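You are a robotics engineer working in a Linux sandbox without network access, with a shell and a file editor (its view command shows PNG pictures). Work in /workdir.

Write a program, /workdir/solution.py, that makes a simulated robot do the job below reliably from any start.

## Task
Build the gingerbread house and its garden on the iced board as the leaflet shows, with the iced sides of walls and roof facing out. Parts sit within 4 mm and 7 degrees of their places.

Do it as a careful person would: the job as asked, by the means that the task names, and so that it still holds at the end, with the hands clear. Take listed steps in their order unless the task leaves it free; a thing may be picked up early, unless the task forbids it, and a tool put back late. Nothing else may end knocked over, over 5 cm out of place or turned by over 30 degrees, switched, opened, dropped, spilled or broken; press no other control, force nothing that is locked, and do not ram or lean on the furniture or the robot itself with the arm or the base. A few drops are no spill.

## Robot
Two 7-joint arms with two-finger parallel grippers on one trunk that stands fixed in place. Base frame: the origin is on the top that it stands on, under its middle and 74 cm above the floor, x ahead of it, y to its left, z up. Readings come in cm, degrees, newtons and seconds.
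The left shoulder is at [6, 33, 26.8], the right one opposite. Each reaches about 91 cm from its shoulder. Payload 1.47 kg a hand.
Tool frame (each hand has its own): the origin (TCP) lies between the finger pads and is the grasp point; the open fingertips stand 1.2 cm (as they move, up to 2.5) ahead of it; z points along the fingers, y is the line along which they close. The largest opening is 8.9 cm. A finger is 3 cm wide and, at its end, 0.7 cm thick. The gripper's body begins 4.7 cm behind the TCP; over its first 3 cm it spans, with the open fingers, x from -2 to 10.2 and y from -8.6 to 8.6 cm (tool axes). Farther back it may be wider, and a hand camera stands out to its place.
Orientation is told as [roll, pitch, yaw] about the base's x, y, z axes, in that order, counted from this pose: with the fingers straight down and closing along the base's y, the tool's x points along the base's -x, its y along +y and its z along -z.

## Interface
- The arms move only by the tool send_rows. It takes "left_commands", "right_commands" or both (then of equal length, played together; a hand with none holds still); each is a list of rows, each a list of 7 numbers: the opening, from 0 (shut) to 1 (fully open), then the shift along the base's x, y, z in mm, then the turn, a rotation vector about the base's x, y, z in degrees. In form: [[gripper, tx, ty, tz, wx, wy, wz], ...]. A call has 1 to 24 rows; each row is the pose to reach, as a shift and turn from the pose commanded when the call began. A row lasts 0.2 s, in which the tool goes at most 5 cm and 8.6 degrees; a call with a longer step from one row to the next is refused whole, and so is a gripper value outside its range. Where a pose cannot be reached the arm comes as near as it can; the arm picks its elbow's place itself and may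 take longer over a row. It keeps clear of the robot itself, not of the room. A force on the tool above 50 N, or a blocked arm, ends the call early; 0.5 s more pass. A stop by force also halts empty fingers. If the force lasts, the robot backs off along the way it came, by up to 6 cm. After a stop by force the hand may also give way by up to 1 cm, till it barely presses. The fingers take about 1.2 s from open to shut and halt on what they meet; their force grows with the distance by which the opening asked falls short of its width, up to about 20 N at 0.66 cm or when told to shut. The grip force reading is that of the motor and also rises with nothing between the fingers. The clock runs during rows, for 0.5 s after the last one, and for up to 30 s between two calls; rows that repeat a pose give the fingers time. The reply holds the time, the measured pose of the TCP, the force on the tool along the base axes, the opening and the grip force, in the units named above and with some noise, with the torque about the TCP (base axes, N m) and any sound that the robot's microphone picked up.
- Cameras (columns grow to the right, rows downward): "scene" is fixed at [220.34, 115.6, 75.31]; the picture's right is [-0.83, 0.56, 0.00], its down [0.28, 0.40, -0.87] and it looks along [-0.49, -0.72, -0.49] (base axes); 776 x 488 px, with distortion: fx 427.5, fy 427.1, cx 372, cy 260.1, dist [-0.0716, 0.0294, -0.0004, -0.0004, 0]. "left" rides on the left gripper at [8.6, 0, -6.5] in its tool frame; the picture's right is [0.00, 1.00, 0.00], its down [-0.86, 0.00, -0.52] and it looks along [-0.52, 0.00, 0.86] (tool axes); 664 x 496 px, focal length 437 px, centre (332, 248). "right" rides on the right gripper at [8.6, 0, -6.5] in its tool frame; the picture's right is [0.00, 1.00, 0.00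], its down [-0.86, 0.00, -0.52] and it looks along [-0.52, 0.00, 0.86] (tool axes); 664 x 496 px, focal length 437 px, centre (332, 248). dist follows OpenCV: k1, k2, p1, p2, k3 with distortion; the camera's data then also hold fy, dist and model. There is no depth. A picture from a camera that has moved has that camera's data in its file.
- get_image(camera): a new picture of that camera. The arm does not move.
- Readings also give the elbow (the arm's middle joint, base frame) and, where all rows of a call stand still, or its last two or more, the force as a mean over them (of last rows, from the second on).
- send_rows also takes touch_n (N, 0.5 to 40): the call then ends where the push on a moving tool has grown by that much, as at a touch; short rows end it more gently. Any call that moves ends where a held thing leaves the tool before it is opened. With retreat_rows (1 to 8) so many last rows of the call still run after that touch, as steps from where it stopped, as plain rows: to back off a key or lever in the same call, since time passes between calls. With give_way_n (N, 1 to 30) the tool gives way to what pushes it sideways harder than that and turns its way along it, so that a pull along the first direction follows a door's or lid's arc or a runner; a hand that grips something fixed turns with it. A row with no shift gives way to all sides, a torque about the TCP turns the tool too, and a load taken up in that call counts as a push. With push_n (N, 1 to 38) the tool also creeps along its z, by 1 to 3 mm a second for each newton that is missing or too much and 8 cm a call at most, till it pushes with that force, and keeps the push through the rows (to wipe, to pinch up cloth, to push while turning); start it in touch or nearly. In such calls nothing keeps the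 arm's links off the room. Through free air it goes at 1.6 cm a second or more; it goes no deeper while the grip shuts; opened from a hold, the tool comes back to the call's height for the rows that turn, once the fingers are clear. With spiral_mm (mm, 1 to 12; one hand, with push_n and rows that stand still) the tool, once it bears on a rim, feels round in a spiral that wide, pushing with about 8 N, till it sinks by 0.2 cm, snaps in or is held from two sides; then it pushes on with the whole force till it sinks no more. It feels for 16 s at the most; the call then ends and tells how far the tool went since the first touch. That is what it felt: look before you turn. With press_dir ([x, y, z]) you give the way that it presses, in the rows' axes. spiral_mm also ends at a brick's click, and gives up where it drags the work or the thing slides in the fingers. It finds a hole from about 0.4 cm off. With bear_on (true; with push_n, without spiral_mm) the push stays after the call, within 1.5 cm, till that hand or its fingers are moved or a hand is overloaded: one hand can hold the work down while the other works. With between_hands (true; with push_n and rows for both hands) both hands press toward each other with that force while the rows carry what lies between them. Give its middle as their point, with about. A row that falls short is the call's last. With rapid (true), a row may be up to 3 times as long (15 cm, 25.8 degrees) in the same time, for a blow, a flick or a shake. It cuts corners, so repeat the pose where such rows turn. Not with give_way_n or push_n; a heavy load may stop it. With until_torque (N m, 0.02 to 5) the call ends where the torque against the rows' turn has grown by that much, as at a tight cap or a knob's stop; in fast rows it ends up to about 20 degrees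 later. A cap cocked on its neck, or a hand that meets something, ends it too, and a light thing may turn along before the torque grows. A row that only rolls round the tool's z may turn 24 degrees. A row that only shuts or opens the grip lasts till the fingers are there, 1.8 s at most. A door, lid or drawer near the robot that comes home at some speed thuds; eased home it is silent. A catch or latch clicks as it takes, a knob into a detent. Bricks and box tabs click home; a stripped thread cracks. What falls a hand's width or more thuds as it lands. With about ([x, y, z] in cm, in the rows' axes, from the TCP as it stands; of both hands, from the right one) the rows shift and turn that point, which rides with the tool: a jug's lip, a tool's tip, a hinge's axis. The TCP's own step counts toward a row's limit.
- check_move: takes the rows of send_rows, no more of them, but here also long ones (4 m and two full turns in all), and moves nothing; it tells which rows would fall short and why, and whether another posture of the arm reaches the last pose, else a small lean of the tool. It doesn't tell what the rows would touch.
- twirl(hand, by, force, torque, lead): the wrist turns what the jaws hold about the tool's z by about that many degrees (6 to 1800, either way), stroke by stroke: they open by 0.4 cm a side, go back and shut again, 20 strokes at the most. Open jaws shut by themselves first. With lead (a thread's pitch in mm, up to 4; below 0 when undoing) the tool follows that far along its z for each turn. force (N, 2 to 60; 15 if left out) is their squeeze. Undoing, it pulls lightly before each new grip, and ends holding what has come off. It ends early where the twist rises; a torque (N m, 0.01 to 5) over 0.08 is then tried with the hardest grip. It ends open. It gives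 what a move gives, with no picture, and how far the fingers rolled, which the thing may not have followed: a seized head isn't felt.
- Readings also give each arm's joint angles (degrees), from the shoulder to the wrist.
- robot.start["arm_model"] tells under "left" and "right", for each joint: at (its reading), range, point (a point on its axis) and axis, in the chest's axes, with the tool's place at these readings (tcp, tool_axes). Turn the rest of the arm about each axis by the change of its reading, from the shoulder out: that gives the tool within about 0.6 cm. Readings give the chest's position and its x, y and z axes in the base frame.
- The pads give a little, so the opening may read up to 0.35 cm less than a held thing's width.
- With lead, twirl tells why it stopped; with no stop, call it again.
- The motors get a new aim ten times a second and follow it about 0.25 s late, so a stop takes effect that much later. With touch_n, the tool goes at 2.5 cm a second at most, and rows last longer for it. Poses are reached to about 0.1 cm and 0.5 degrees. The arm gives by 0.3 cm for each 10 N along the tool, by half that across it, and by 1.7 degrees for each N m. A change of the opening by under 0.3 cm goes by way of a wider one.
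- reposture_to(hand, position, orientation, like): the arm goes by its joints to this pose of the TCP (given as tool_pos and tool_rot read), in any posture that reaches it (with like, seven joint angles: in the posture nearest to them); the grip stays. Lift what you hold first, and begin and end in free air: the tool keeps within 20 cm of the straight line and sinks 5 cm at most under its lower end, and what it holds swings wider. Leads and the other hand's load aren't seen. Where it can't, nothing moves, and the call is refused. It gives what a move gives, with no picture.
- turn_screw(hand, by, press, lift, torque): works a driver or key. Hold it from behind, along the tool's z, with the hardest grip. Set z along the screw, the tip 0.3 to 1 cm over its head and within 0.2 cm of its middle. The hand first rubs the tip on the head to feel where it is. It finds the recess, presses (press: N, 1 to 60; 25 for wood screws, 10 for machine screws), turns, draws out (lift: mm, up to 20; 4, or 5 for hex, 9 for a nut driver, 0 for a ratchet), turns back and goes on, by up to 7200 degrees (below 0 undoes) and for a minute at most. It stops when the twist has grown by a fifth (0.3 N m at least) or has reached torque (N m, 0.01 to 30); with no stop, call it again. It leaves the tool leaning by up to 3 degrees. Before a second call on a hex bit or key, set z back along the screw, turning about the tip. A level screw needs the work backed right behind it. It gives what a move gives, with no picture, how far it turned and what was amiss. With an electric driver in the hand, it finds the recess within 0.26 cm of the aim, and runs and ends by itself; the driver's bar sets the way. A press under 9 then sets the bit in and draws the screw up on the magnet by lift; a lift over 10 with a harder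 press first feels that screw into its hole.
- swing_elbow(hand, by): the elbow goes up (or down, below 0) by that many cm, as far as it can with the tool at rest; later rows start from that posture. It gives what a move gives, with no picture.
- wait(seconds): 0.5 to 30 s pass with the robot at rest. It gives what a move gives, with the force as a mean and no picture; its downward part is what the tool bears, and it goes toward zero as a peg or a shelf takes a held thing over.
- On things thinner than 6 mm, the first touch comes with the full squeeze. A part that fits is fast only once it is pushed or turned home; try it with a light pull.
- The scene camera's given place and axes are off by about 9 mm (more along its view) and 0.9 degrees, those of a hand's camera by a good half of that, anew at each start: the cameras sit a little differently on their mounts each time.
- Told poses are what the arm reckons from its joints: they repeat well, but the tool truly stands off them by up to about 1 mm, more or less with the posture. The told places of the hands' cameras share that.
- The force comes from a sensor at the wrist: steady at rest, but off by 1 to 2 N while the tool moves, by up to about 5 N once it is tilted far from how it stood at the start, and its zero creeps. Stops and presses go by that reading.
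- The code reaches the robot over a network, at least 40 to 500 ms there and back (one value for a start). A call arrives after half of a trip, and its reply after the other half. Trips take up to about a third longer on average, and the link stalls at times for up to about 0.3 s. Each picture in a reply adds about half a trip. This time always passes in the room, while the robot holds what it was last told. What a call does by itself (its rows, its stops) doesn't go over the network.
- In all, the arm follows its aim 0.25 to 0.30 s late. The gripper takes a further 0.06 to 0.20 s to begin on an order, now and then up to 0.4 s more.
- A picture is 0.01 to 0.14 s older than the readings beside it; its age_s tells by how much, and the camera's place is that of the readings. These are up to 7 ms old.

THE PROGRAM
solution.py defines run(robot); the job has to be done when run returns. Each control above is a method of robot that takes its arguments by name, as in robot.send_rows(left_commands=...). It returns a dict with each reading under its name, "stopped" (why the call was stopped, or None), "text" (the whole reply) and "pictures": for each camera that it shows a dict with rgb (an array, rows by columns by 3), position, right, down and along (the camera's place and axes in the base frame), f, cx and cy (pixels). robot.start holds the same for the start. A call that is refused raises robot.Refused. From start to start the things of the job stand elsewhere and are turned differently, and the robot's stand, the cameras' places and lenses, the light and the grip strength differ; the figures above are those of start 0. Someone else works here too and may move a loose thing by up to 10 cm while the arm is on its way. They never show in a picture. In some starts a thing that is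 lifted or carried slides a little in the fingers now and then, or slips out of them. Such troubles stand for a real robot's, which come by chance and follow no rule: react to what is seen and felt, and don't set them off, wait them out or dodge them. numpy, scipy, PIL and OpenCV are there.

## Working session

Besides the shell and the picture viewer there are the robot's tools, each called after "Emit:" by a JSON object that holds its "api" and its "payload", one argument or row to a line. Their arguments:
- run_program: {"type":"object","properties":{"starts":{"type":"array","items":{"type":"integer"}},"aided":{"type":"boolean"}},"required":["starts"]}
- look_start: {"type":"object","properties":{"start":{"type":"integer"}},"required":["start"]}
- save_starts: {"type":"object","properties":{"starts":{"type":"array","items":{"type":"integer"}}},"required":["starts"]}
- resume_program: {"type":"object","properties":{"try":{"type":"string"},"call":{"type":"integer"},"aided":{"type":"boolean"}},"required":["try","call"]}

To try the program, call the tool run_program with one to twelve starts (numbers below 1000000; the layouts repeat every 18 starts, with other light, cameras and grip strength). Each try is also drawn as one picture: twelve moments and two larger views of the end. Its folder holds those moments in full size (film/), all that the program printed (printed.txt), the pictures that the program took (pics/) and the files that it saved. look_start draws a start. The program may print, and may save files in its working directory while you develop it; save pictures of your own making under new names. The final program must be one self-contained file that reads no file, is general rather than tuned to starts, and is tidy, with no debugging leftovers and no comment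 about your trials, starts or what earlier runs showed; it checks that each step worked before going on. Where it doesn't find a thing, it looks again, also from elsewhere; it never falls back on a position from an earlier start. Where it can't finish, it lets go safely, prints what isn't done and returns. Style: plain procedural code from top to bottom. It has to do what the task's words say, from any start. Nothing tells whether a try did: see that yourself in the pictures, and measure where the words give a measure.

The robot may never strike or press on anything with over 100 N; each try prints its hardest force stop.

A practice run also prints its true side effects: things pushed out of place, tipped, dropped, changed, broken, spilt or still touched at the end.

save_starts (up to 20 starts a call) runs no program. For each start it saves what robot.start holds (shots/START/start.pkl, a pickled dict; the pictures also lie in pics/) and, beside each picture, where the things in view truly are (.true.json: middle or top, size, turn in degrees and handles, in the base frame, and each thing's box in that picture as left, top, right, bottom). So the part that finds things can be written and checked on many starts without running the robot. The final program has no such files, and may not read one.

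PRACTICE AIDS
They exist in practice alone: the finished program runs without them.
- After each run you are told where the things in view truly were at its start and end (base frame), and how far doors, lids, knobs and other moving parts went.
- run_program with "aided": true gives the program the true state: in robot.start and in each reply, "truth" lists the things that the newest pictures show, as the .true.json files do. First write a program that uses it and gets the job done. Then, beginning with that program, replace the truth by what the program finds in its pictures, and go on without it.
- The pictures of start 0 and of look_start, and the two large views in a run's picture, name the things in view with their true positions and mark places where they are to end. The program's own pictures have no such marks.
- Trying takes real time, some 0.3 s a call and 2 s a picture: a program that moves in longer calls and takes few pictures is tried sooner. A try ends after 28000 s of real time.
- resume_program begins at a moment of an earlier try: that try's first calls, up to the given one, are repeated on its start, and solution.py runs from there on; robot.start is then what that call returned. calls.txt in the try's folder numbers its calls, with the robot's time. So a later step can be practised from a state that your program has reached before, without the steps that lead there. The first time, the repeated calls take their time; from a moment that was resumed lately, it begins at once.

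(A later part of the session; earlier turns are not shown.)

View /workdir/v/m.png

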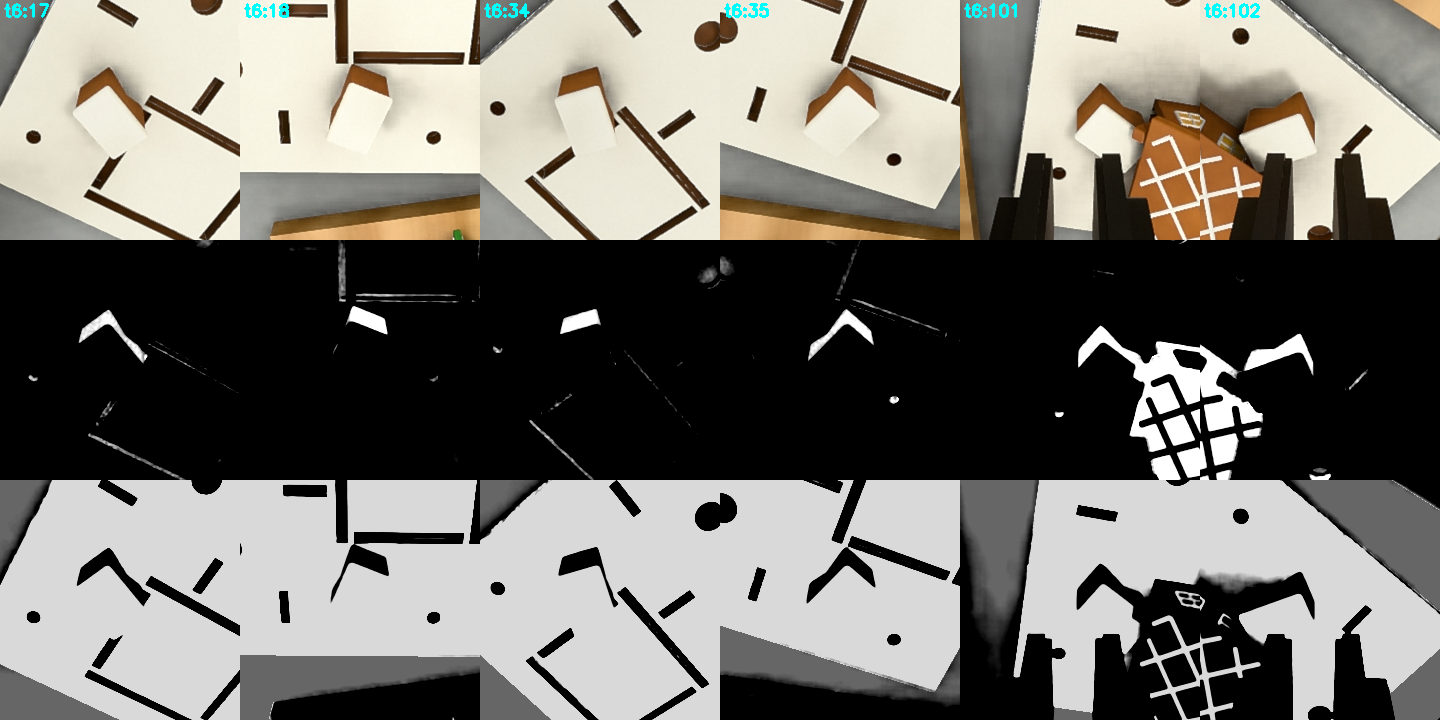

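```bash
cd /workdir && ls && wc -l src/*.py && cat mk.sh
```

```text
dev
mk.sh
pics
runs
shots
solution.py
src
start0
v
  278 src/a_geometry.py
  368 src/b_arms.py
  434 src/c_vision.py
  282 src/d_finding.py
  215 src/e_planning.py
  206 src/f_handling.py
  149 src/g_job.py
 1932 total
#!/bin/bash
# mk.sh [final|extra.py]
cd /workdir; python3 - "$@" <<'P'
import glob,sys
s='\n\n'.join(open(f).read() for f in sorted(glob.glob('src/*.py')))
if sys.argv[1:]!=['final']: s+=''.join(open(f).read() for f in sys.argv[1:])+open('dev/debug.py').read()
open('solution.py','w').write(s);compile(s,'solution.py','exec');print(len(s.split('\n')),'lines')
P
```

```bash
cd /workdir && cat src/a_geometry.py src/b_arms.py
```

```text
"""Builds the gingerbread house and its garden on the iced board.

Lengths are in cm and angles in degrees; a pose is a 4 x 4 matrix. In its own frame a part
stands upright on the origin, with x along its width and its iced side toward -y. The board
and the racks have x along their length and their front toward -y.
"""
from functools import lru_cache
from itertools import product
from types import SimpleNamespace

import cv2
import numpy as np
from scipy.spatial import ConvexHull, cKDTree
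from scipy.spatial.transform import Rotation


# ---------------------------------------------------------------- poses

X, Y, Z = np.eye(3)


def unit(v):
    v = np.asarray(v, float)
    return v / np.maximum(np.linalg.norm(v, axis=-1, keepdims=True), 1e-12)


def pose(place=(0, 0, 0), axes=np.eye(3)):
    result = np.zeros(np.shape(axes)[:-2] + (4, 4))
    result[..., :3, :3], result[..., :3, 3], result[..., 3, 3] = axes, place, 1
    return result


def shift(x=0.0, y=0.0, z=0.0):
    return pose((x, y, z))


def at_height(frame, height):
    return shift(z=height - frame[2, 3]) @ frame


def spin(axis, degrees):
    """Rotation matrices about one or many unit axes by one or many angles."""
    cross = np.cross(np.eye(3), np.asarray(axis, float)[..., None, :])
    angle = np.radians(degrees)[..., None, None]
    return np.eye(3) + np.sin(angle) * cross + (1 - np.cos(angle)) * (cross @ cross)


def turn(axis, degrees):
    return pose(axes=spin(axis, degrees))


def inverse(frame):
    return pose(-frame[:3, :3].T @ frame[:3, 3], frame[:3, :3].T)


def carry(frames, points):
    """The points of a frame (or of each of many frames) in the outer frame."""
    return np.asarray(points) @ np.swapaxes(frames[..., :3, :3], -1, -2) + frames[..., None, :3, 3]


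def point_of(frame, point):
    return frame[:3, :3] @ np.asarray(point, float) + frame[:3, 3]


def nudged(frame, change, pivot=(0, 0, 0)):
    """The pose shifted by change[:3] and turned by change[3:] about its own point pivot."""
    axes = Rotation.from_rotvec(np.radians(change[..., 3:])).as_matrix() @ frame[:3, :3]
    return pose(point_of(frame, pivot) + change[..., :3] - axes @ np.asarray(pivot, float), axes)


def difference(start, end, pivot=(0, 0, 0)):
    """The change with which nudged() leads from start to end."""
    turning = Rotation.from_matrix(end[:3, :3] @ start[:3, :3].T).as_rotvec(degrees=True)
    return np.r_[point_of(end, pivot) - point_of(start, pivot), turning]


def apart(start, end, pivot=(0, 0, 0)):
    """The distance and the angle between two poses."""
    change = difference(start, end, pivot)
    return np.linalg.norm(change[:3]), np.linalg.norm(change[3:])


def close_to(start, end, distance, angle, pivot=(0, 0, 0)):
    return all(np.array(apart(start, end, pivot)) <= (distance, angle))


def angle_about(axis, start, end):
    """The angle about the axis that turns start toward end."""
    sine = (np.cross(start, end) * axis).sum(-1)
    cosine = (start * end).sum(-1) - (start * axis).sum(-1) * (end * axis).sum(-1)
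    return np.degrees(np.arctan2(sine, cosine))


# ---------------------------------------------------------------- the kit

COMPASS = unit([way for way in product((-1, 0, 1), repeat=3) if any(way)])


def box(xs, ys, zs):
    return np.array(list(product(xs, ys, zs)), float)


def plate(thickness, *outlines):
    """Convex pieces of a flat part, from their outlines in x and z."""
    return [np.array([(x, y, z) for x, z in outline for y in (-thickness / 2, thickness / 2)])
            for outline in outlines]


def mirrored(outline):
    return [(-x, z) for x, z in outline]


def whole(half):
    return half + mirrored(half)


def pair(outline):
    return outline, mirrored(outline)


def ring(radius, z=0.0, count=20):
    angles = np.arange(count) * 2 * np.pi / count
    return np.c_[radius * np.cos(angles), radius * np.sin(angles), np.full(count, z)]


def skin(corners, spacing):
    """Points that cover the surface of a convex piece."""
    points = [corners]
    for a, b, c in corners[ConvexHull(corners).simplices]:
        n = int(1.5 * max(np.linalg.norm([a - b, b - c, c - a], axis=1)) / spacing) + 1
        i, j = np.triu_indices(n + 1)
        points.append(a + np.outer(i / n, b - a) + np.outer(1 - j / n, c - a))
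    points = np.vstack(points)
    return np.vstack([corners, points[np.unique(np.round(points / spacing), axis=0, return_index=True)[1]]])


def facets(pieces, count=500):
    """Points spread evenly over the outside of the pieces, each with its normal and its colour."""
    triangles, normals, colours = [], [], []
    for piece in pieces:
        hull = ConvexHull(piece.corners)
        triangles += list(piece.corners[hull.simplices])
        normals += list(hull.equations[:, :3])
        colours += [piece.colour] * len(hull.simplices)
    a, b, c = np.swapaxes(triangles, 0, 1)
    areas = np.cumsum(np.linalg.norm(np.cross(b - a, c - a), axis=1))
    steps = np.arange(count) + 0.5
    k = np.searchsorted(areas, steps / count * areas[-1])
    u, v = np.sqrt(steps * 0.7549 % 1)[:, None], (steps * 0.5698 % 1)[:, None]
    points, normals = a[k] + u * (b[k] - a[k] + v * (c[k] - b[k])), np.array(normals)[k]
    outside = np.all([depth_in(piece, points + 0.03 * normals) < 0 for piece in pieces], axis=0)
    return SimpleNamespace(points=points[outside], normals=normals[outside], colours=np.array(colours)[k][outside])


def depth_in(piece, points):
    """How deep the points lie in a convex piece; below zero outside."""
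    return -(points @ piece.bounds[:, :3].T + piece.bounds[:, 3]).max(1)


def shape(**coloured_pieces):
    """A rigid shape made of convex pieces, listed by their colours."""
    pieces = []
    for colour, corner_sets in coloured_pieces.items():
        for corners in corner_sets:
            planes = np.unique(np.round(ConvexHull(corners).equations, 4), axis=0)
            bounds = np.r_[planes, np.c_[COMPASS, -(corners @ COMPASS.T).max(0)]]
            pieces.append(SimpleNamespace(colour=colour, corners=corners, planes=planes, bounds=bounds))
    corners = np.vstack([piece.corners for piece in pieces])
    low, high = corners.min(0), corners.max(0)
    spacing = max(0.35, (high - low).max() / 28)
    return SimpleNamespace(pieces=pieces, corners=corners, low=low, high=high, middle=(low + high) / 2,
                           skin=np.vstack([skin(piece.corners, spacing) for piece in pieces]), facets=facets(pieces))


def gable(*lower_outlines):
    return plate(0.7, *lower_outlines, whole([(6.2, 5.5), (5.94, 6.22), (0, 11.2)]),
                 *pair([(5.94, 6.22), (6.25, 5.3), (7.05, 6.3), (6.45, 6.83)]))


def cane_pieces():
    radius, bend, height = 0.48, 1.03, 6.6
    rings = [carry(shift(bend, 0, height) @ turn(Y, angle) @ shift(-bend), ring(radius, count=12))
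             for angle in np.linspace(0, 192, 9)]
    shaft = np.vstack([ring(radius - 0.12), ring(radius, 0.15), ring(radius, height)])
    return [shaft] + [np.vstack(ends) for ends in zip(rings, rings[1:])]


DECKS = ("board", "house rack", "garden rack")
DECK = 1.8          # height of the board and of the racks
SLOT_FLOOR = 0.6    # height of the bottom of their slots
PITCH = 40.0        # slope of the roof
LEAFLET_SHEET = shift(z=0.5) @ turn(X, -30)

SHAPES = {
    "trunk": shape(dark=[box((-13, 4.3), (-5, 5), (0, 10)), box((-4, 2), (-2.5, 2.5), (10, 100)),
                         box((-60, -15), (-150, 150), (0, 150))]),   # with the unseen room behind it
    "room": shape(dark=[box((-150, 150), (46, 100), (0, 150))]),     # the unseen room behind the leaflet
    "clutter": shape(dark=[box((-60, -17), (-15, 15), (0, 16))]),   # whatever stands beyond the house rack
    "board": shape(white=[box((-13, 13), (-10, 10), (0, DECK))]),
    "house rack": shape(wood=[box((-14, 14), (-11.5, 11.5), (0, DECK))]),
    "garden rack": shape(wood=[box((-13.5, 13.5), (-11.5, 11.5), (0, DECK))]),
    "leaflet": shape(white=[carry(LEAFLET_SHEET, box((-21.5, 21.5), (-0.5, 1), (-0.5, 30.5))),
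                            np.r_[box((-18, 18), (2, 21), (0,)), box((-18, 18), (12,), (20,))]]),
    "back gable": shape(brown=gable(whole([(5, 0), (5, 4.75)]), whole([(5, 4.75), (6.25, 5.3), (6.2, 5.5)]))),
    "front gable": shape(brown=gable(*pair([(1.3, 0), (5, 0), (5, 4.75), (1.3, 4.75)]),
                                     *pair([(1.3, 4.75), (5, 4.75), (6.25, 5.3), (6.2, 5.5), (0.8, 5.5)]))),
    "wall": shape(brown=plate(0.7, whole([(3.4, 0), (3.4, 6.4)]))),
    "roof": shape(brown=plate(0.7, whole([(5.5, 0), (5.5, 7.6)]))),
    "door": shape(red=plate(0.7, whole([(1.3, 0), (1.3, 4.4), (0.75, 5.2)]))),
    "chimney": shape(brown=plate(2.4, *pair([(0, 1.13), (1.35, 0), (1.8, 0), (1.8, 3.6), (0, 3.6)])),
                     white=plate(2.6, whole([(1.9, 3.6), (1.9, 4.0), (1.8, 4.1)]))),
    "tree foot": shape(green=plate(0.6, whole([(1.2, 0), (1.2, 1.3)]), whole([(2.33, 1.3), (1.45, 3.15)]),
                                   whole([(1.82, 3.15), (1.58, 3.65)]),
                                   *pair([(0.35, 3.65), (1.58, 3.65), (1.07, 4.7), (0.35, 4.7)]),
                                   *pair([(0.35, 4.7), (1.33, 4.7), (0.7, 6.0), (0.38, 6.0)]))),
    "tree tip": shape(green=plate(0.6, *pair([(0.35, 0), (2.35, 0), (1.45, 1.9), (0.35, 1.9)]),
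                                  *pair([(0.35, 1.9), (1.82, 1.9), (1.58, 2.4), (0.35, 2.4)]),
                                  whole([(1.58, 2.4), (1.07, 3.42)]), whole([(1.35, 3.42), (0.03, 6.25)]))),
    "cane": shape(candy=cane_pieces()),
}
GUMDROP = np.vstack([ring(0.8), ring(0.9, 0.12), ring(0.9, 2.1), ring(0.75, 2.6), ring(0.42, 2.9)])
SHAPES["purple gumdrop"], SHAPES["orange gumdrop"] = shape(purple=[GUMDROP]), shape(orange=[GUMDROP])

# The board's slots (x, y, length along x, length along y) and round holes (x, y, diameter).
SLOTS = [(0, 7.75, 10.1, 0.8), (0, -0.55, 10.1, 0.8), (-4.65, 3.6, 0.8, 6.9), (4.65, 3.6, 0.8, 6.9),
         (1.8, -2.7, 0.8, 2.7), (-9.5, -4.4, 2.5, 0.7), (9.5, -4.4, 2.5, 0.7)]
HOLES = [(-10.2, 5.6, 1.03), (10.2, 5.6, 1.03)] + [(x, -7.7, 1.9) for x in (-5.4, -1.8, 1.8, 5.4)]
CUTS = shape(brown=[box((x - w / 2, x + w / 2), (y - d / 2, y + d / 2), (DECK - 0.02, DECK))
                    for x, y, w, d in SLOTS + [(*hole, hole[2]) for hole in HOLES]])

# What each rack is cut to hold, and where.
PACKED = {
    "house rack": [("back gable", -7, 9, SLOT_FLOOR), ("front gable", -7, 1.5, SLOT_FLOOR),
                   ("wall", -7, -6.5, SLOT_FLOOR), ("wall", 7, -6.5, SLOT_FLOOR),
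                   ("roof", 7, 1.5, SLOT_FLOOR), ("roof", 7, 9, SLOT_FLOOR)],
    "garden rack": [("door", 3.5, 2, SLOT_FLOOR),
                    ("tree foot", -9.5, 2.5, SLOT_FLOOR), ("tree foot", -3, 2.5, SLOT_FLOOR),
                    ("tree tip", -9.5, 8.5, SLOT_FLOOR), ("tree tip", -3, 8.5, SLOT_FLOOR),
                    ("purple gumdrop", -9, -6.5, DECK), ("orange gumdrop", -3, -6.5, DECK),
                    ("purple gumdrop", 3, -6.5, DECK), ("orange gumdrop", 9, -6.5, DECK)],
}
CANE_HOLES = {"garden rack": [(9.5, 8.5, 1.03), (4, 8.5, 1.03)], "board": HOLES[:2]}
FREE_SPOTS = [("garden rack", (9.5, 1, DECK)), ("house rack", (0, -2.5, DECK)), ("garden rack", (-4, 0, DECK))]


def add_thing(job, kind, local, base=None):
    thing = SimpleNamespace(kind=kind, shape=SHAPES[kind], base=base, local=local, place=None, lost=False,
                            failed_holds=[])
    job.things.append(thing)
    return thing


def where(thing):
    """The pose of a thing or a tool in the base frame."""
    return thing.local if thing.base is None else where(thing.base) @ thing.local


def middle_of(thing):
    return point_of(where(thing), thing.shape.middle)


def note_pose(thing, frame, base):
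    """Records where a thing is, and what it moves along with."""
    thing.base, thing.local = base, frame if base is None else inverse(where(base)) @ frame


def in_hand(part):
    return hasattr(part.base, "hand")


def things_on(job, base):
    return [thing for thing in job.things if thing.base is base]


def things_but(job, *left_out):
    return [thing for thing in job.things if all(thing is not other for other in left_out)]


# ---------------------------------------------------------------- the arms

DOWN = turn(Y, 180)     # the tool's axes at roll, pitch and yaw zero
FULL_GAP = 8.88


def load_arm(start, hand):
    """An arm's joints and tool as they lie with all joint readings at zero, and its camera."""
    model = start["arm_model"][hand]
    chest = pose(start["chest position"], np.transpose(start["chest axes"]))
    frame, axes, points = chest, [], []
    for axis, point, angle in zip(unit(model["axis"]), np.array(model["point"]), model["at"]):
        axes.append(frame[:3, :3] @ axis)
        points.append(point_of(frame, point))
        frame = frame @ pose(point) @ turn(axis, -angle) @ pose(-point)
    tool = pose(model["tcp"], Rotation.from_matrix(np.transpose(model["tool_axes"])).as_matrix())
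    return SimpleNamespace(hand=hand, axes=unit(axes), points=np.array(points), zero_tool=frame @ tool,
                           limits=np.array(model["range"]), base=None, bound_for=[], swing=0, asked_gap=FULL_GAP,
                           mount=inverse(chest @ tool) @ told_camera(start["pictures"][hand]), mount_error=np.eye(4))


def told_camera(picture):
    axes = np.transpose([picture["right"], picture["down"], picture["along"]])
    return pose(picture["position"], Rotation.from_matrix(axes).as_matrix())


def link_frames(arm, postures):
    """For many postures: how each of the seven links has moved from zero, and the tool's pose."""
    frames = [np.tile(np.eye(4), (len(postures), 1, 1))]
    for axis, point, angles in zip(arm.axes, arm.points, np.transpose(postures)):
        joint = frames[0].copy()
        joint[:, :3, :3] = spin(axis, angles)
        joint[:, :3, 3] = point - joint[:, :3, :3] @ point
        frames.append(frames[-1] @ joint)
    return frames[1:] + [frames[-1] @ arm.zero_tool]


def tool_at(arm, posture):
    return link_frames(arm, [posture])[-1][0]


def postures_for(arm, tool):
    """The postures that reach a pose, found in closed form for a sweep of the last joint."""
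    axes, (shoulder, elbow, wrist, flange) = arm.axes, arm.points[[0, 3, 5, 6]]
    moved = tool @ inverse(arm.zero_tool)
    q7 = np.arange(-166.0, 167.0, 2.0)
    hand = moved[:3, :3] @ spin(axes[6], -q7)
    reach = point_of(moved, flange) + hand @ (wrist - flange) - shoulder
    upper, fore = elbow - shoulder, wrist - elbow
    cosine = ((reach ** 2).sum(1) - upper @ upper - fore @ fore) / (2 * np.linalg.norm(upper) * np.linalg.norm(fore))
    within = np.abs(cosine) < 0.95
    if not within.any():
        return np.zeros((0, 7))
    q7, hand, reach = q7[within], hand[within], unit(reach[within])
    q4 = angle_about(axes[3], fore, upper) + np.degrees(np.arccos(cosine[within]))
    bent = spin(axes[3], q4)
    span = unit(upper + bent @ fore)
    swing = unit(np.cross(span, reach))
    aimed = spin(swing, angle_about(swing, span, reach))
    roll_axis, pitch_axis = aimed @ bent @ axes[4], hand @ axes[5]
    along_roll, along_pitch = (roll_axis * reach).sum(1), (pitch_axis * reach).sum(1)
    ratio = -along_roll * along_pitch / np.sqrt(np.maximum((1 - along_roll ** 2) * (1 - along_pitch ** 2), 1e-9))
    found = []
    for side, lean in product((1, -1), (1, -1)):
        swivel = angle_about(reach, roll_axis, pitch_axis) + side * np.degrees(np.arccos(np.clip(ratio, -1, 1)))
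        ball = spin(reach, swivel) @ aimed
        q1 = angle_about(axes[0], lean * np.cross(axes[1], axes[2]), ball @ axes[2])
        rest = spin(axes[0], -q1) @ ball
        q2 = angle_about(axes[1], axes[2], rest @ axes[2])
        q3 = angle_about(axes[2], axes[1], spin(axes[1], -q2) @ rest @ axes[1])
        rest = np.swapaxes(ball @ bent, 1, 2) @ hand
        q5 = angle_about(axes[4], axes[5], rest @ axes[5])
        q6 = angle_about(axes[5], axes[6], spin(axes[4], -q5) @ rest @ axes[6])
        found.append(np.c_[q1, q2, q3, q4, q5, q6, q7][np.abs(ratio) < 1])
    found = np.vstack(found)
    return found[((found > arm.limits[:, 0] + 6) & (found < arm.limits[:, 1] - 6)).all(1)]


def awkwardness(arm, postures):
    """Low for postures with the elbow up and the joints away from their ends."""
    postures = np.atleast_2d(postures)
    elbow_height = carry(link_frames(arm, postures)[2], arm.points[3:4])[:, 0, 2]
    middle, width = np.array([(0, 0, 0, 110, 0, 75, 0), (110, 70, 50, 70, 90, 70, 170)])
    return ((((postures - middle) / width) ** 2).sum(1) + (np.maximum(48 - elbow_height, 0) / 8) ** 2
            + 3 * (postures[:, 0] < arm.swing))


# ---------------------------------------------------------------- room to move

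ARMS_APART = 4.0    # the robot keeps about this much room between its arms
HAND_BODY = [np.r_[box((-2.2, 2.2), (-5.2, 5.2), (-4.7,)), box((-3.6, 3.6), (-4.5, 4.5), (-15,))],
             box((-5.6, -3.2), (-2.2, 2.2), (-11.5, -7.6)), box((7.2, 10.9), (-1.4, 1.4), (-9.6, -6.1)),
             np.r_[box((3,), (-0.6, 0.6), (-12.7, -11.2)), box((8,), (-0.6, 0.6), (-9.5, -8))]]


def fingertip(gap):
    """How far the fingertips stand ahead of the TCP; the fingers swing on links."""
    return np.sqrt(5.47 ** 2 - (gap / 2 - 0.94) ** 2) - 2.97


def finger_pieces(gap):
    tip, half = fingertip(gap), gap / 2
    one = [box((-1.5, 1.5), (half, half + 0.7), (tip - 3.75, tip)),
           box((-0.9, 0.9), (half + 0.7, half + 1.35), (tip - 5, tip - 0.8)),
           np.r_[box((-1.4, 1.4), (half + 0.2, half + 1.5), (tip - 3.9,)), box((-1.4, 1.4), (1.3, 2.7), (-4.7,))],
           np.r_[box((-0.7, 0.7), (half + 1.4,), (tip - 3.9, tip - 5)),
                 box((-0.7, 0.7), (5.45 + 0.37 * gap,), (-3.4 - 0.3 * gap, -5 - 0.3 * gap))]]
    return one + [piece * (1, -1, 1) for piece in one]


@lru_cache(maxsize=None)
def hand_balls(gap):
    """The gripper with its camera as balls in the tool frame: x, y, z, radius."""
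    fingers = np.vstack([skin(piece, 0.55) for piece in finger_pieces(gap)])
    body = np.vstack([skin(piece, 1.0) for piece in HAND_BODY])
    return np.r_[np.c_[fingers, np.zeros(len(fingers))], np.c_[body, np.full(len(body), 0.3)]]


def carry_balls(frames, balls):
    centres = carry(np.asarray(frames), balls[:, :3]).reshape(-1, 3)
    return np.c_[centres, np.resize(balls[:, 3], len(centres))]


def chain(start, end, radius):
    return np.c_[np.linspace(start, end, 6), np.full(6, radius)]


def link_balls(arm, postures):
    """Balls round the column, the upper arm, the forearm and the wrist, with the motors at their sides."""
    frames = link_frames(arm, postures)
    shoulder, elbow, wrist, flange = arm.points[[0, 3, 5, 6]]
    outward = np.sign(shoulder[1]) * Y
    return [chain(shoulder * (1, 1, 0), shoulder, 6.5),
            np.r_[carry_balls(frames[1], chain(shoulder, shoulder - 4 * outward + 10 * Z, 5)),
                  carry_balls(frames[2], chain(shoulder + 10 * Z, elbow, 5)),
                  carry_balls(frames[2], chain(elbow, elbow + 7 * outward, 5))],
            carry_balls(frames[3], chain(wrist - 25 * Z, wrist, 5)),
            carry_balls(frames[5], np.r_[chain(wrist - 4 * Y, wrist + 4 * Y, 5.5), chain(flange - 11 * Z, flange, 5)])]


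def free_swing(job, arm):
    """How far outward the first joint can turn before the motor inside the shoulder comes near anything."""
    shoulder = arm.points[0]
    for angle in range(20, -180, -5):
        motor = shoulder + spin(arm.axes[0], angle) @ (-7.5 * np.sign(shoulder[1]) * Y)
        if clearance(np.r_[motor, 5][None], job.things) < 0.5:
            break
    return angle + 10


def clearance(balls, things, table=True, enough=3.0):
    """The least distance of the balls from the things and the table, up to what is enough."""
    least = min(enough, (balls[:, 2] - balls[:, 3]).min()) if table else enough
    for thing in things:
        frame = where(thing)
        near = balls[balls[:, 2] - balls[:, 3] < carry(frame, thing.shape.corners)[:, 2].max() + least]
        local = carry(inverse(frame), near[:, :3])
        inside = np.maximum(thing.shape.low - local, local - thing.shape.high).max(1) - near[:, 3] < least
        if inside.any():
            for piece in thing.shape.pieces:
                least = min(least, (-depth_in(piece, local[inside]) - near[inside, 3]).min())
    return least


def ball_gap(some, others):
    return min((cKDTree(others[others[:, 3] == radius, :3]).query(some[:, :3])[0] - some[:, 3]).min() - radius
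               for radius in np.unique(others[:, 3]))


def part_balls(part, frame):
    return np.c_[carry(frame, part.shape.skin), np.zeros(len(part.shape.skin))]


def other_arm(job, arm):
    return job.arms[arm is job.arms[0]]


def arm_clearance(job, arm, postures, other_postures):
    """The room that the links have toward the things, the hand toward its column, and all toward the other arm."""
    other, coarse = other_arm(job, arm), hand_balls(FULL_GAP)[::25] + (0, 0, 0, 1)
    column, upper, fore, wrist = link_balls(arm, postures)
    hand = carry_balls(link_frames(arm, postures)[-1], coarse)
    others = link_balls(other, other_postures or [other.posture])
    others = others + [carry_balls(link_frames(other, other_postures)[-1], coarse)] if other_postures else others[:1]
    return min(clearance(np.r_[upper, fore, wrist], things_but(job, *things_on(job, arm))),
               ball_gap(np.r_[hand, wrist], column),
               ball_gap(np.r_[hand, wrist, fore, upper], np.vstack(others)) - ARMS_APART)


def claimed(arm):
    """The postures that an arm is in or bound for."""
    return [arm.posture] + arm.bound_for


def moving_clearance(job, arm, postures):
    """The room that the hand with its load has in these postures, and the room that the links have."""
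    held = things_on(job, arm)
    balls = np.vstack([hand_balls(round(arm.gap, 1))[::3]] + [part_balls(part, part.local)[::3] for part in held])
    return np.array([clearance(carry_balls(link_frames(arm, postures)[-1], balls), things_but(job, *held)),
                     arm_clearance(job, arm, postures, [other_arm(job, arm).posture])])


def best_posture(job, arm, tool, near=None, with_other=True):
    """A comfortable posture for a pose that keeps the links clear, or None."""
    postures = postures_for(arm, tool)
    if not len(postures):
        return None
    cost = awkwardness(arm, postures)
    usable = cost < 9
    if near is not None:
        cost = cost + (((postures - near) / 150) ** 2).sum(1)
    for posture in postures[usable][np.argsort(cost[usable])][:40:5]:
        if arm_clearance(job, arm, [posture], claimed(other_arm(job, arm)) if with_other else []) > 1.0:
            return posture
    return None


def joint_path(start, end):
    return np.linspace(start, end, int(np.abs((end - start) * (1, 1, 1, 1, 0.6, 0.6, 0.3)).max() / 1.5) + 2)


def raised(arm, posture, height):
    """A like posture with the tool at least that high, drawn in as far as it has to be."""
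    tool = tool_at(arm, posture)
    tool[2, 3] = max(tool[2, 3], height)
    inward = unit((arm.points[0] - tool[:3, 3]) * (1, 1, 0))
    for drawn_in in (0, 4, 8, 14, -6):
        postures = postures_for(arm, pose(inward * drawn_in) @ tool)
        if len(postures):
            nearest = postures[np.argmin(((postures - posture) ** 2).sum(1))]
            if np.abs(nearest - posture).max() < 70:
                return nearest
    return posture


def join_up(arm, trees, leg_is_clear):
    """Grows two trees of routes by random steps until they meet. Gives the route from root to root, or None."""
    def nearest(tree, posture):
        return min(tree, key=lambda route: np.abs(route[-1] - posture)[:6].sum())

    random, start, goal = np.random.default_rng(0), trees[0][0][0], trees[1][0][0]
    for k in range(300):
        toward = start + (goal - start) * random.uniform(size=7) + random.normal(size=7) * min(5 + k / 4, 25)
        route = nearest(trees[k % 2], toward)
        step = np.clip(np.clip(toward, route[-1] - 30, route[-1] + 30), arm.limits[:, 0] + 8, arm.limits[:, 1] - 8)
        if leg_is_clear(route[-1], step):
            trees[k % 2].append(route + [step])
            there, back = (nearest(tree, step) for tree in trees)
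            if leg_is_clear(there[-1], back[-1]):
                return there[1:] + back[::-1]
    return None


def plan_route(job, arm, goal):
    """Postures that lead to the goal with the joints turning evenly between them, or None."""
    start, known = arm.posture, {}
    for_hand, for_links = np.transpose([moving_clearance(job, arm, [end]) - 0.3 for end in (start, goal)])

    def leg_is_clear(a, b):
        key = a.tobytes() + b.tobytes()
        if key not in known:
            at_ends = [room for room, end in zip(for_hand, (start, goal)) if a is end or b is end]
            needed = min([1.5, *at_ends]), min(1.5, *for_links)
            known[key] = all(moving_clearance(job, arm, joint_path(a, b)) > needed)
        return known[key]

    if leg_is_clear(start, goal):
        return [goal]
    trees = [[start]], [[goal]]
    for height in (22, 29, 36, 44):
        first, middle, last = (raised(arm, q, height) for q in (start, (start + goal) / 2, goal))
        for via in ([middle], [first], [last], [first, last], [first, middle, last]):
            if all(leg_is_clear(a, b) for a, b in zip([start] + via, via + [goal])):
                return via + [goal]
        trees[0].extend([[start, first]] * leg_is_clear(start, first))
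        trees[1].extend([[goal, last]] * leg_is_clear(last, goal))
    return join_up(arm, trees, leg_is_clear)


# ---------------------------------------------------------------- moving

def note_readings(job, reply):
    for arm in job.arms:
        angles = Rotation.from_euler("xyz", reply[arm.hand + "_tool_rot"], degrees=True)
        arm.local = pose(reply[arm.hand + "_tool_pos"], angles.as_matrix()) @ DOWN
        arm.posture = np.array(reply[arm.hand + "_joint angles"], float)
        arm.gap = reply[arm.hand + "_finger_gap"]
        arm.squeeze = reply[arm.hand + "_grasp_force"]
        arm.force = np.array(reply[arm.hand + "_wrist_force"], float)
    return not reply["stopped"]


def glide(job, arm, *goals, gap=None, step=2.5, turn_step=6.0, rest=0, **options):
    """Moves the tool in straight lines through the goals. False if it was stopped on the way."""
    arm.asked_gap = arm.asked_gap if gap is None else gap
    tools = [where(arm)]
    for goal in goals:
        start = tools[-1]
        count = int(max(np.array(apart(start, goal)) / (step, turn_step))) + 1
        tools += [nudged(start, difference(start, goal) * k / count) for k in range(1, count + 1)]
    tools = tools[1:] + tools[-1:] * rest
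    for first in range(0, len(tools), 24):
        if not close_to(where(arm), tools[first], 4.9, 8.5):
            return False
        opening = float(np.clip(arm.asked_gap / FULL_GAP, 0, 1))
        rows = [[opening] + (difference(where(arm), tool) * (10, 10, 10, 1, 1, 1)).tolist()
                for tool in tools[first:first + 24]]
        if not note_readings(job, job.robot.send_rows(**{arm.hand + "_commands": rows}, **options)):
            return False
    return True


def pause(job):
    note_readings(job, job.robot.wait(seconds=0.5))


def set_gap(job, arm, gap):
    glide(job, arm, gap=gap, rest=1)


def line_up(job, arm, tool, point, ways):
    """Makes a point of the tool frame meet its goal exactly along these ways; the arm moves in steps, so it retries."""
    for tolerance in np.linspace(0.015, 0.04, 8) * len(ways):
        glide(job, arm, tool, step=0.3, touch_n=3)
        if np.linalg.norm(ways @ difference(where(arm), tool, point)[:3]) < tolerance:
            return


def reposture(job, arm, posture, halvings=2):
    """Turns the joints evenly into a posture, in shorter legs where the robot won't go in one."""
    tool = tool_at(arm, posture)
    angles = Rotation.from_matrix((tool @ DOWN)[:3, :3]).as_euler("xyz", degrees=True)
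    try:
        note_readings(job, job.robot.reposture_to(hand=arm.hand, position=tool[:3, 3].tolist(),
                                                  orientation=angles.tolist(), like=posture.tolist()))
    except job.robot.Refused:
        if halvings:
            return all(reposture(job, arm, end, halvings - 1) for end in ((arm.posture + posture) / 2, posture))
        glide(job, arm, *link_frames(arm, np.linspace(arm.posture, posture, 4)[1:])[-1])
    return close_to(where(arm), tool, 1.0, 4.0)


def travel(job, arm, goal):
    """Takes the arm through free air into a posture. False if it can't get there."""
    route = plan_route(job, arm, goal)
    return route is not None and all(reposture(job, arm, posture) for posture in route)


def park(job, arm):
    """Puts an arm high up in front of its own shoulder, out of the other's way."""
    side = np.sign(arm.points[0, 1])
    clear = arm_clearance(job, arm, [arm.posture], claimed(other_arm(job, arm))) > 0.7
    for offset, yaw in product(((24, 19, 12), (31, 25, 10), (28, 4, 16)), (-90, 0, 90, 180)):
        spot = arm.points[0] + np.multiply(offset, (1, side, 1))
        if clear and np.linalg.norm(where(arm)[:3, 3] - spot) < 3:
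            return
        posture = best_posture(job, arm, pose(spot) @ turn(Z, side * yaw) @ DOWN, arm.posture)
        if posture is not None and posture[0] > arm.swing and travel(job, arm, posture):
            return


def make_way_for(job, arm, postures=()):
    """Parks the other arm, clear of this one and of the postures that it is bound for."""
    arm.bound_for = list(postures)
    park(job, other_arm(job, arm))
    arm.bound_for = []
```

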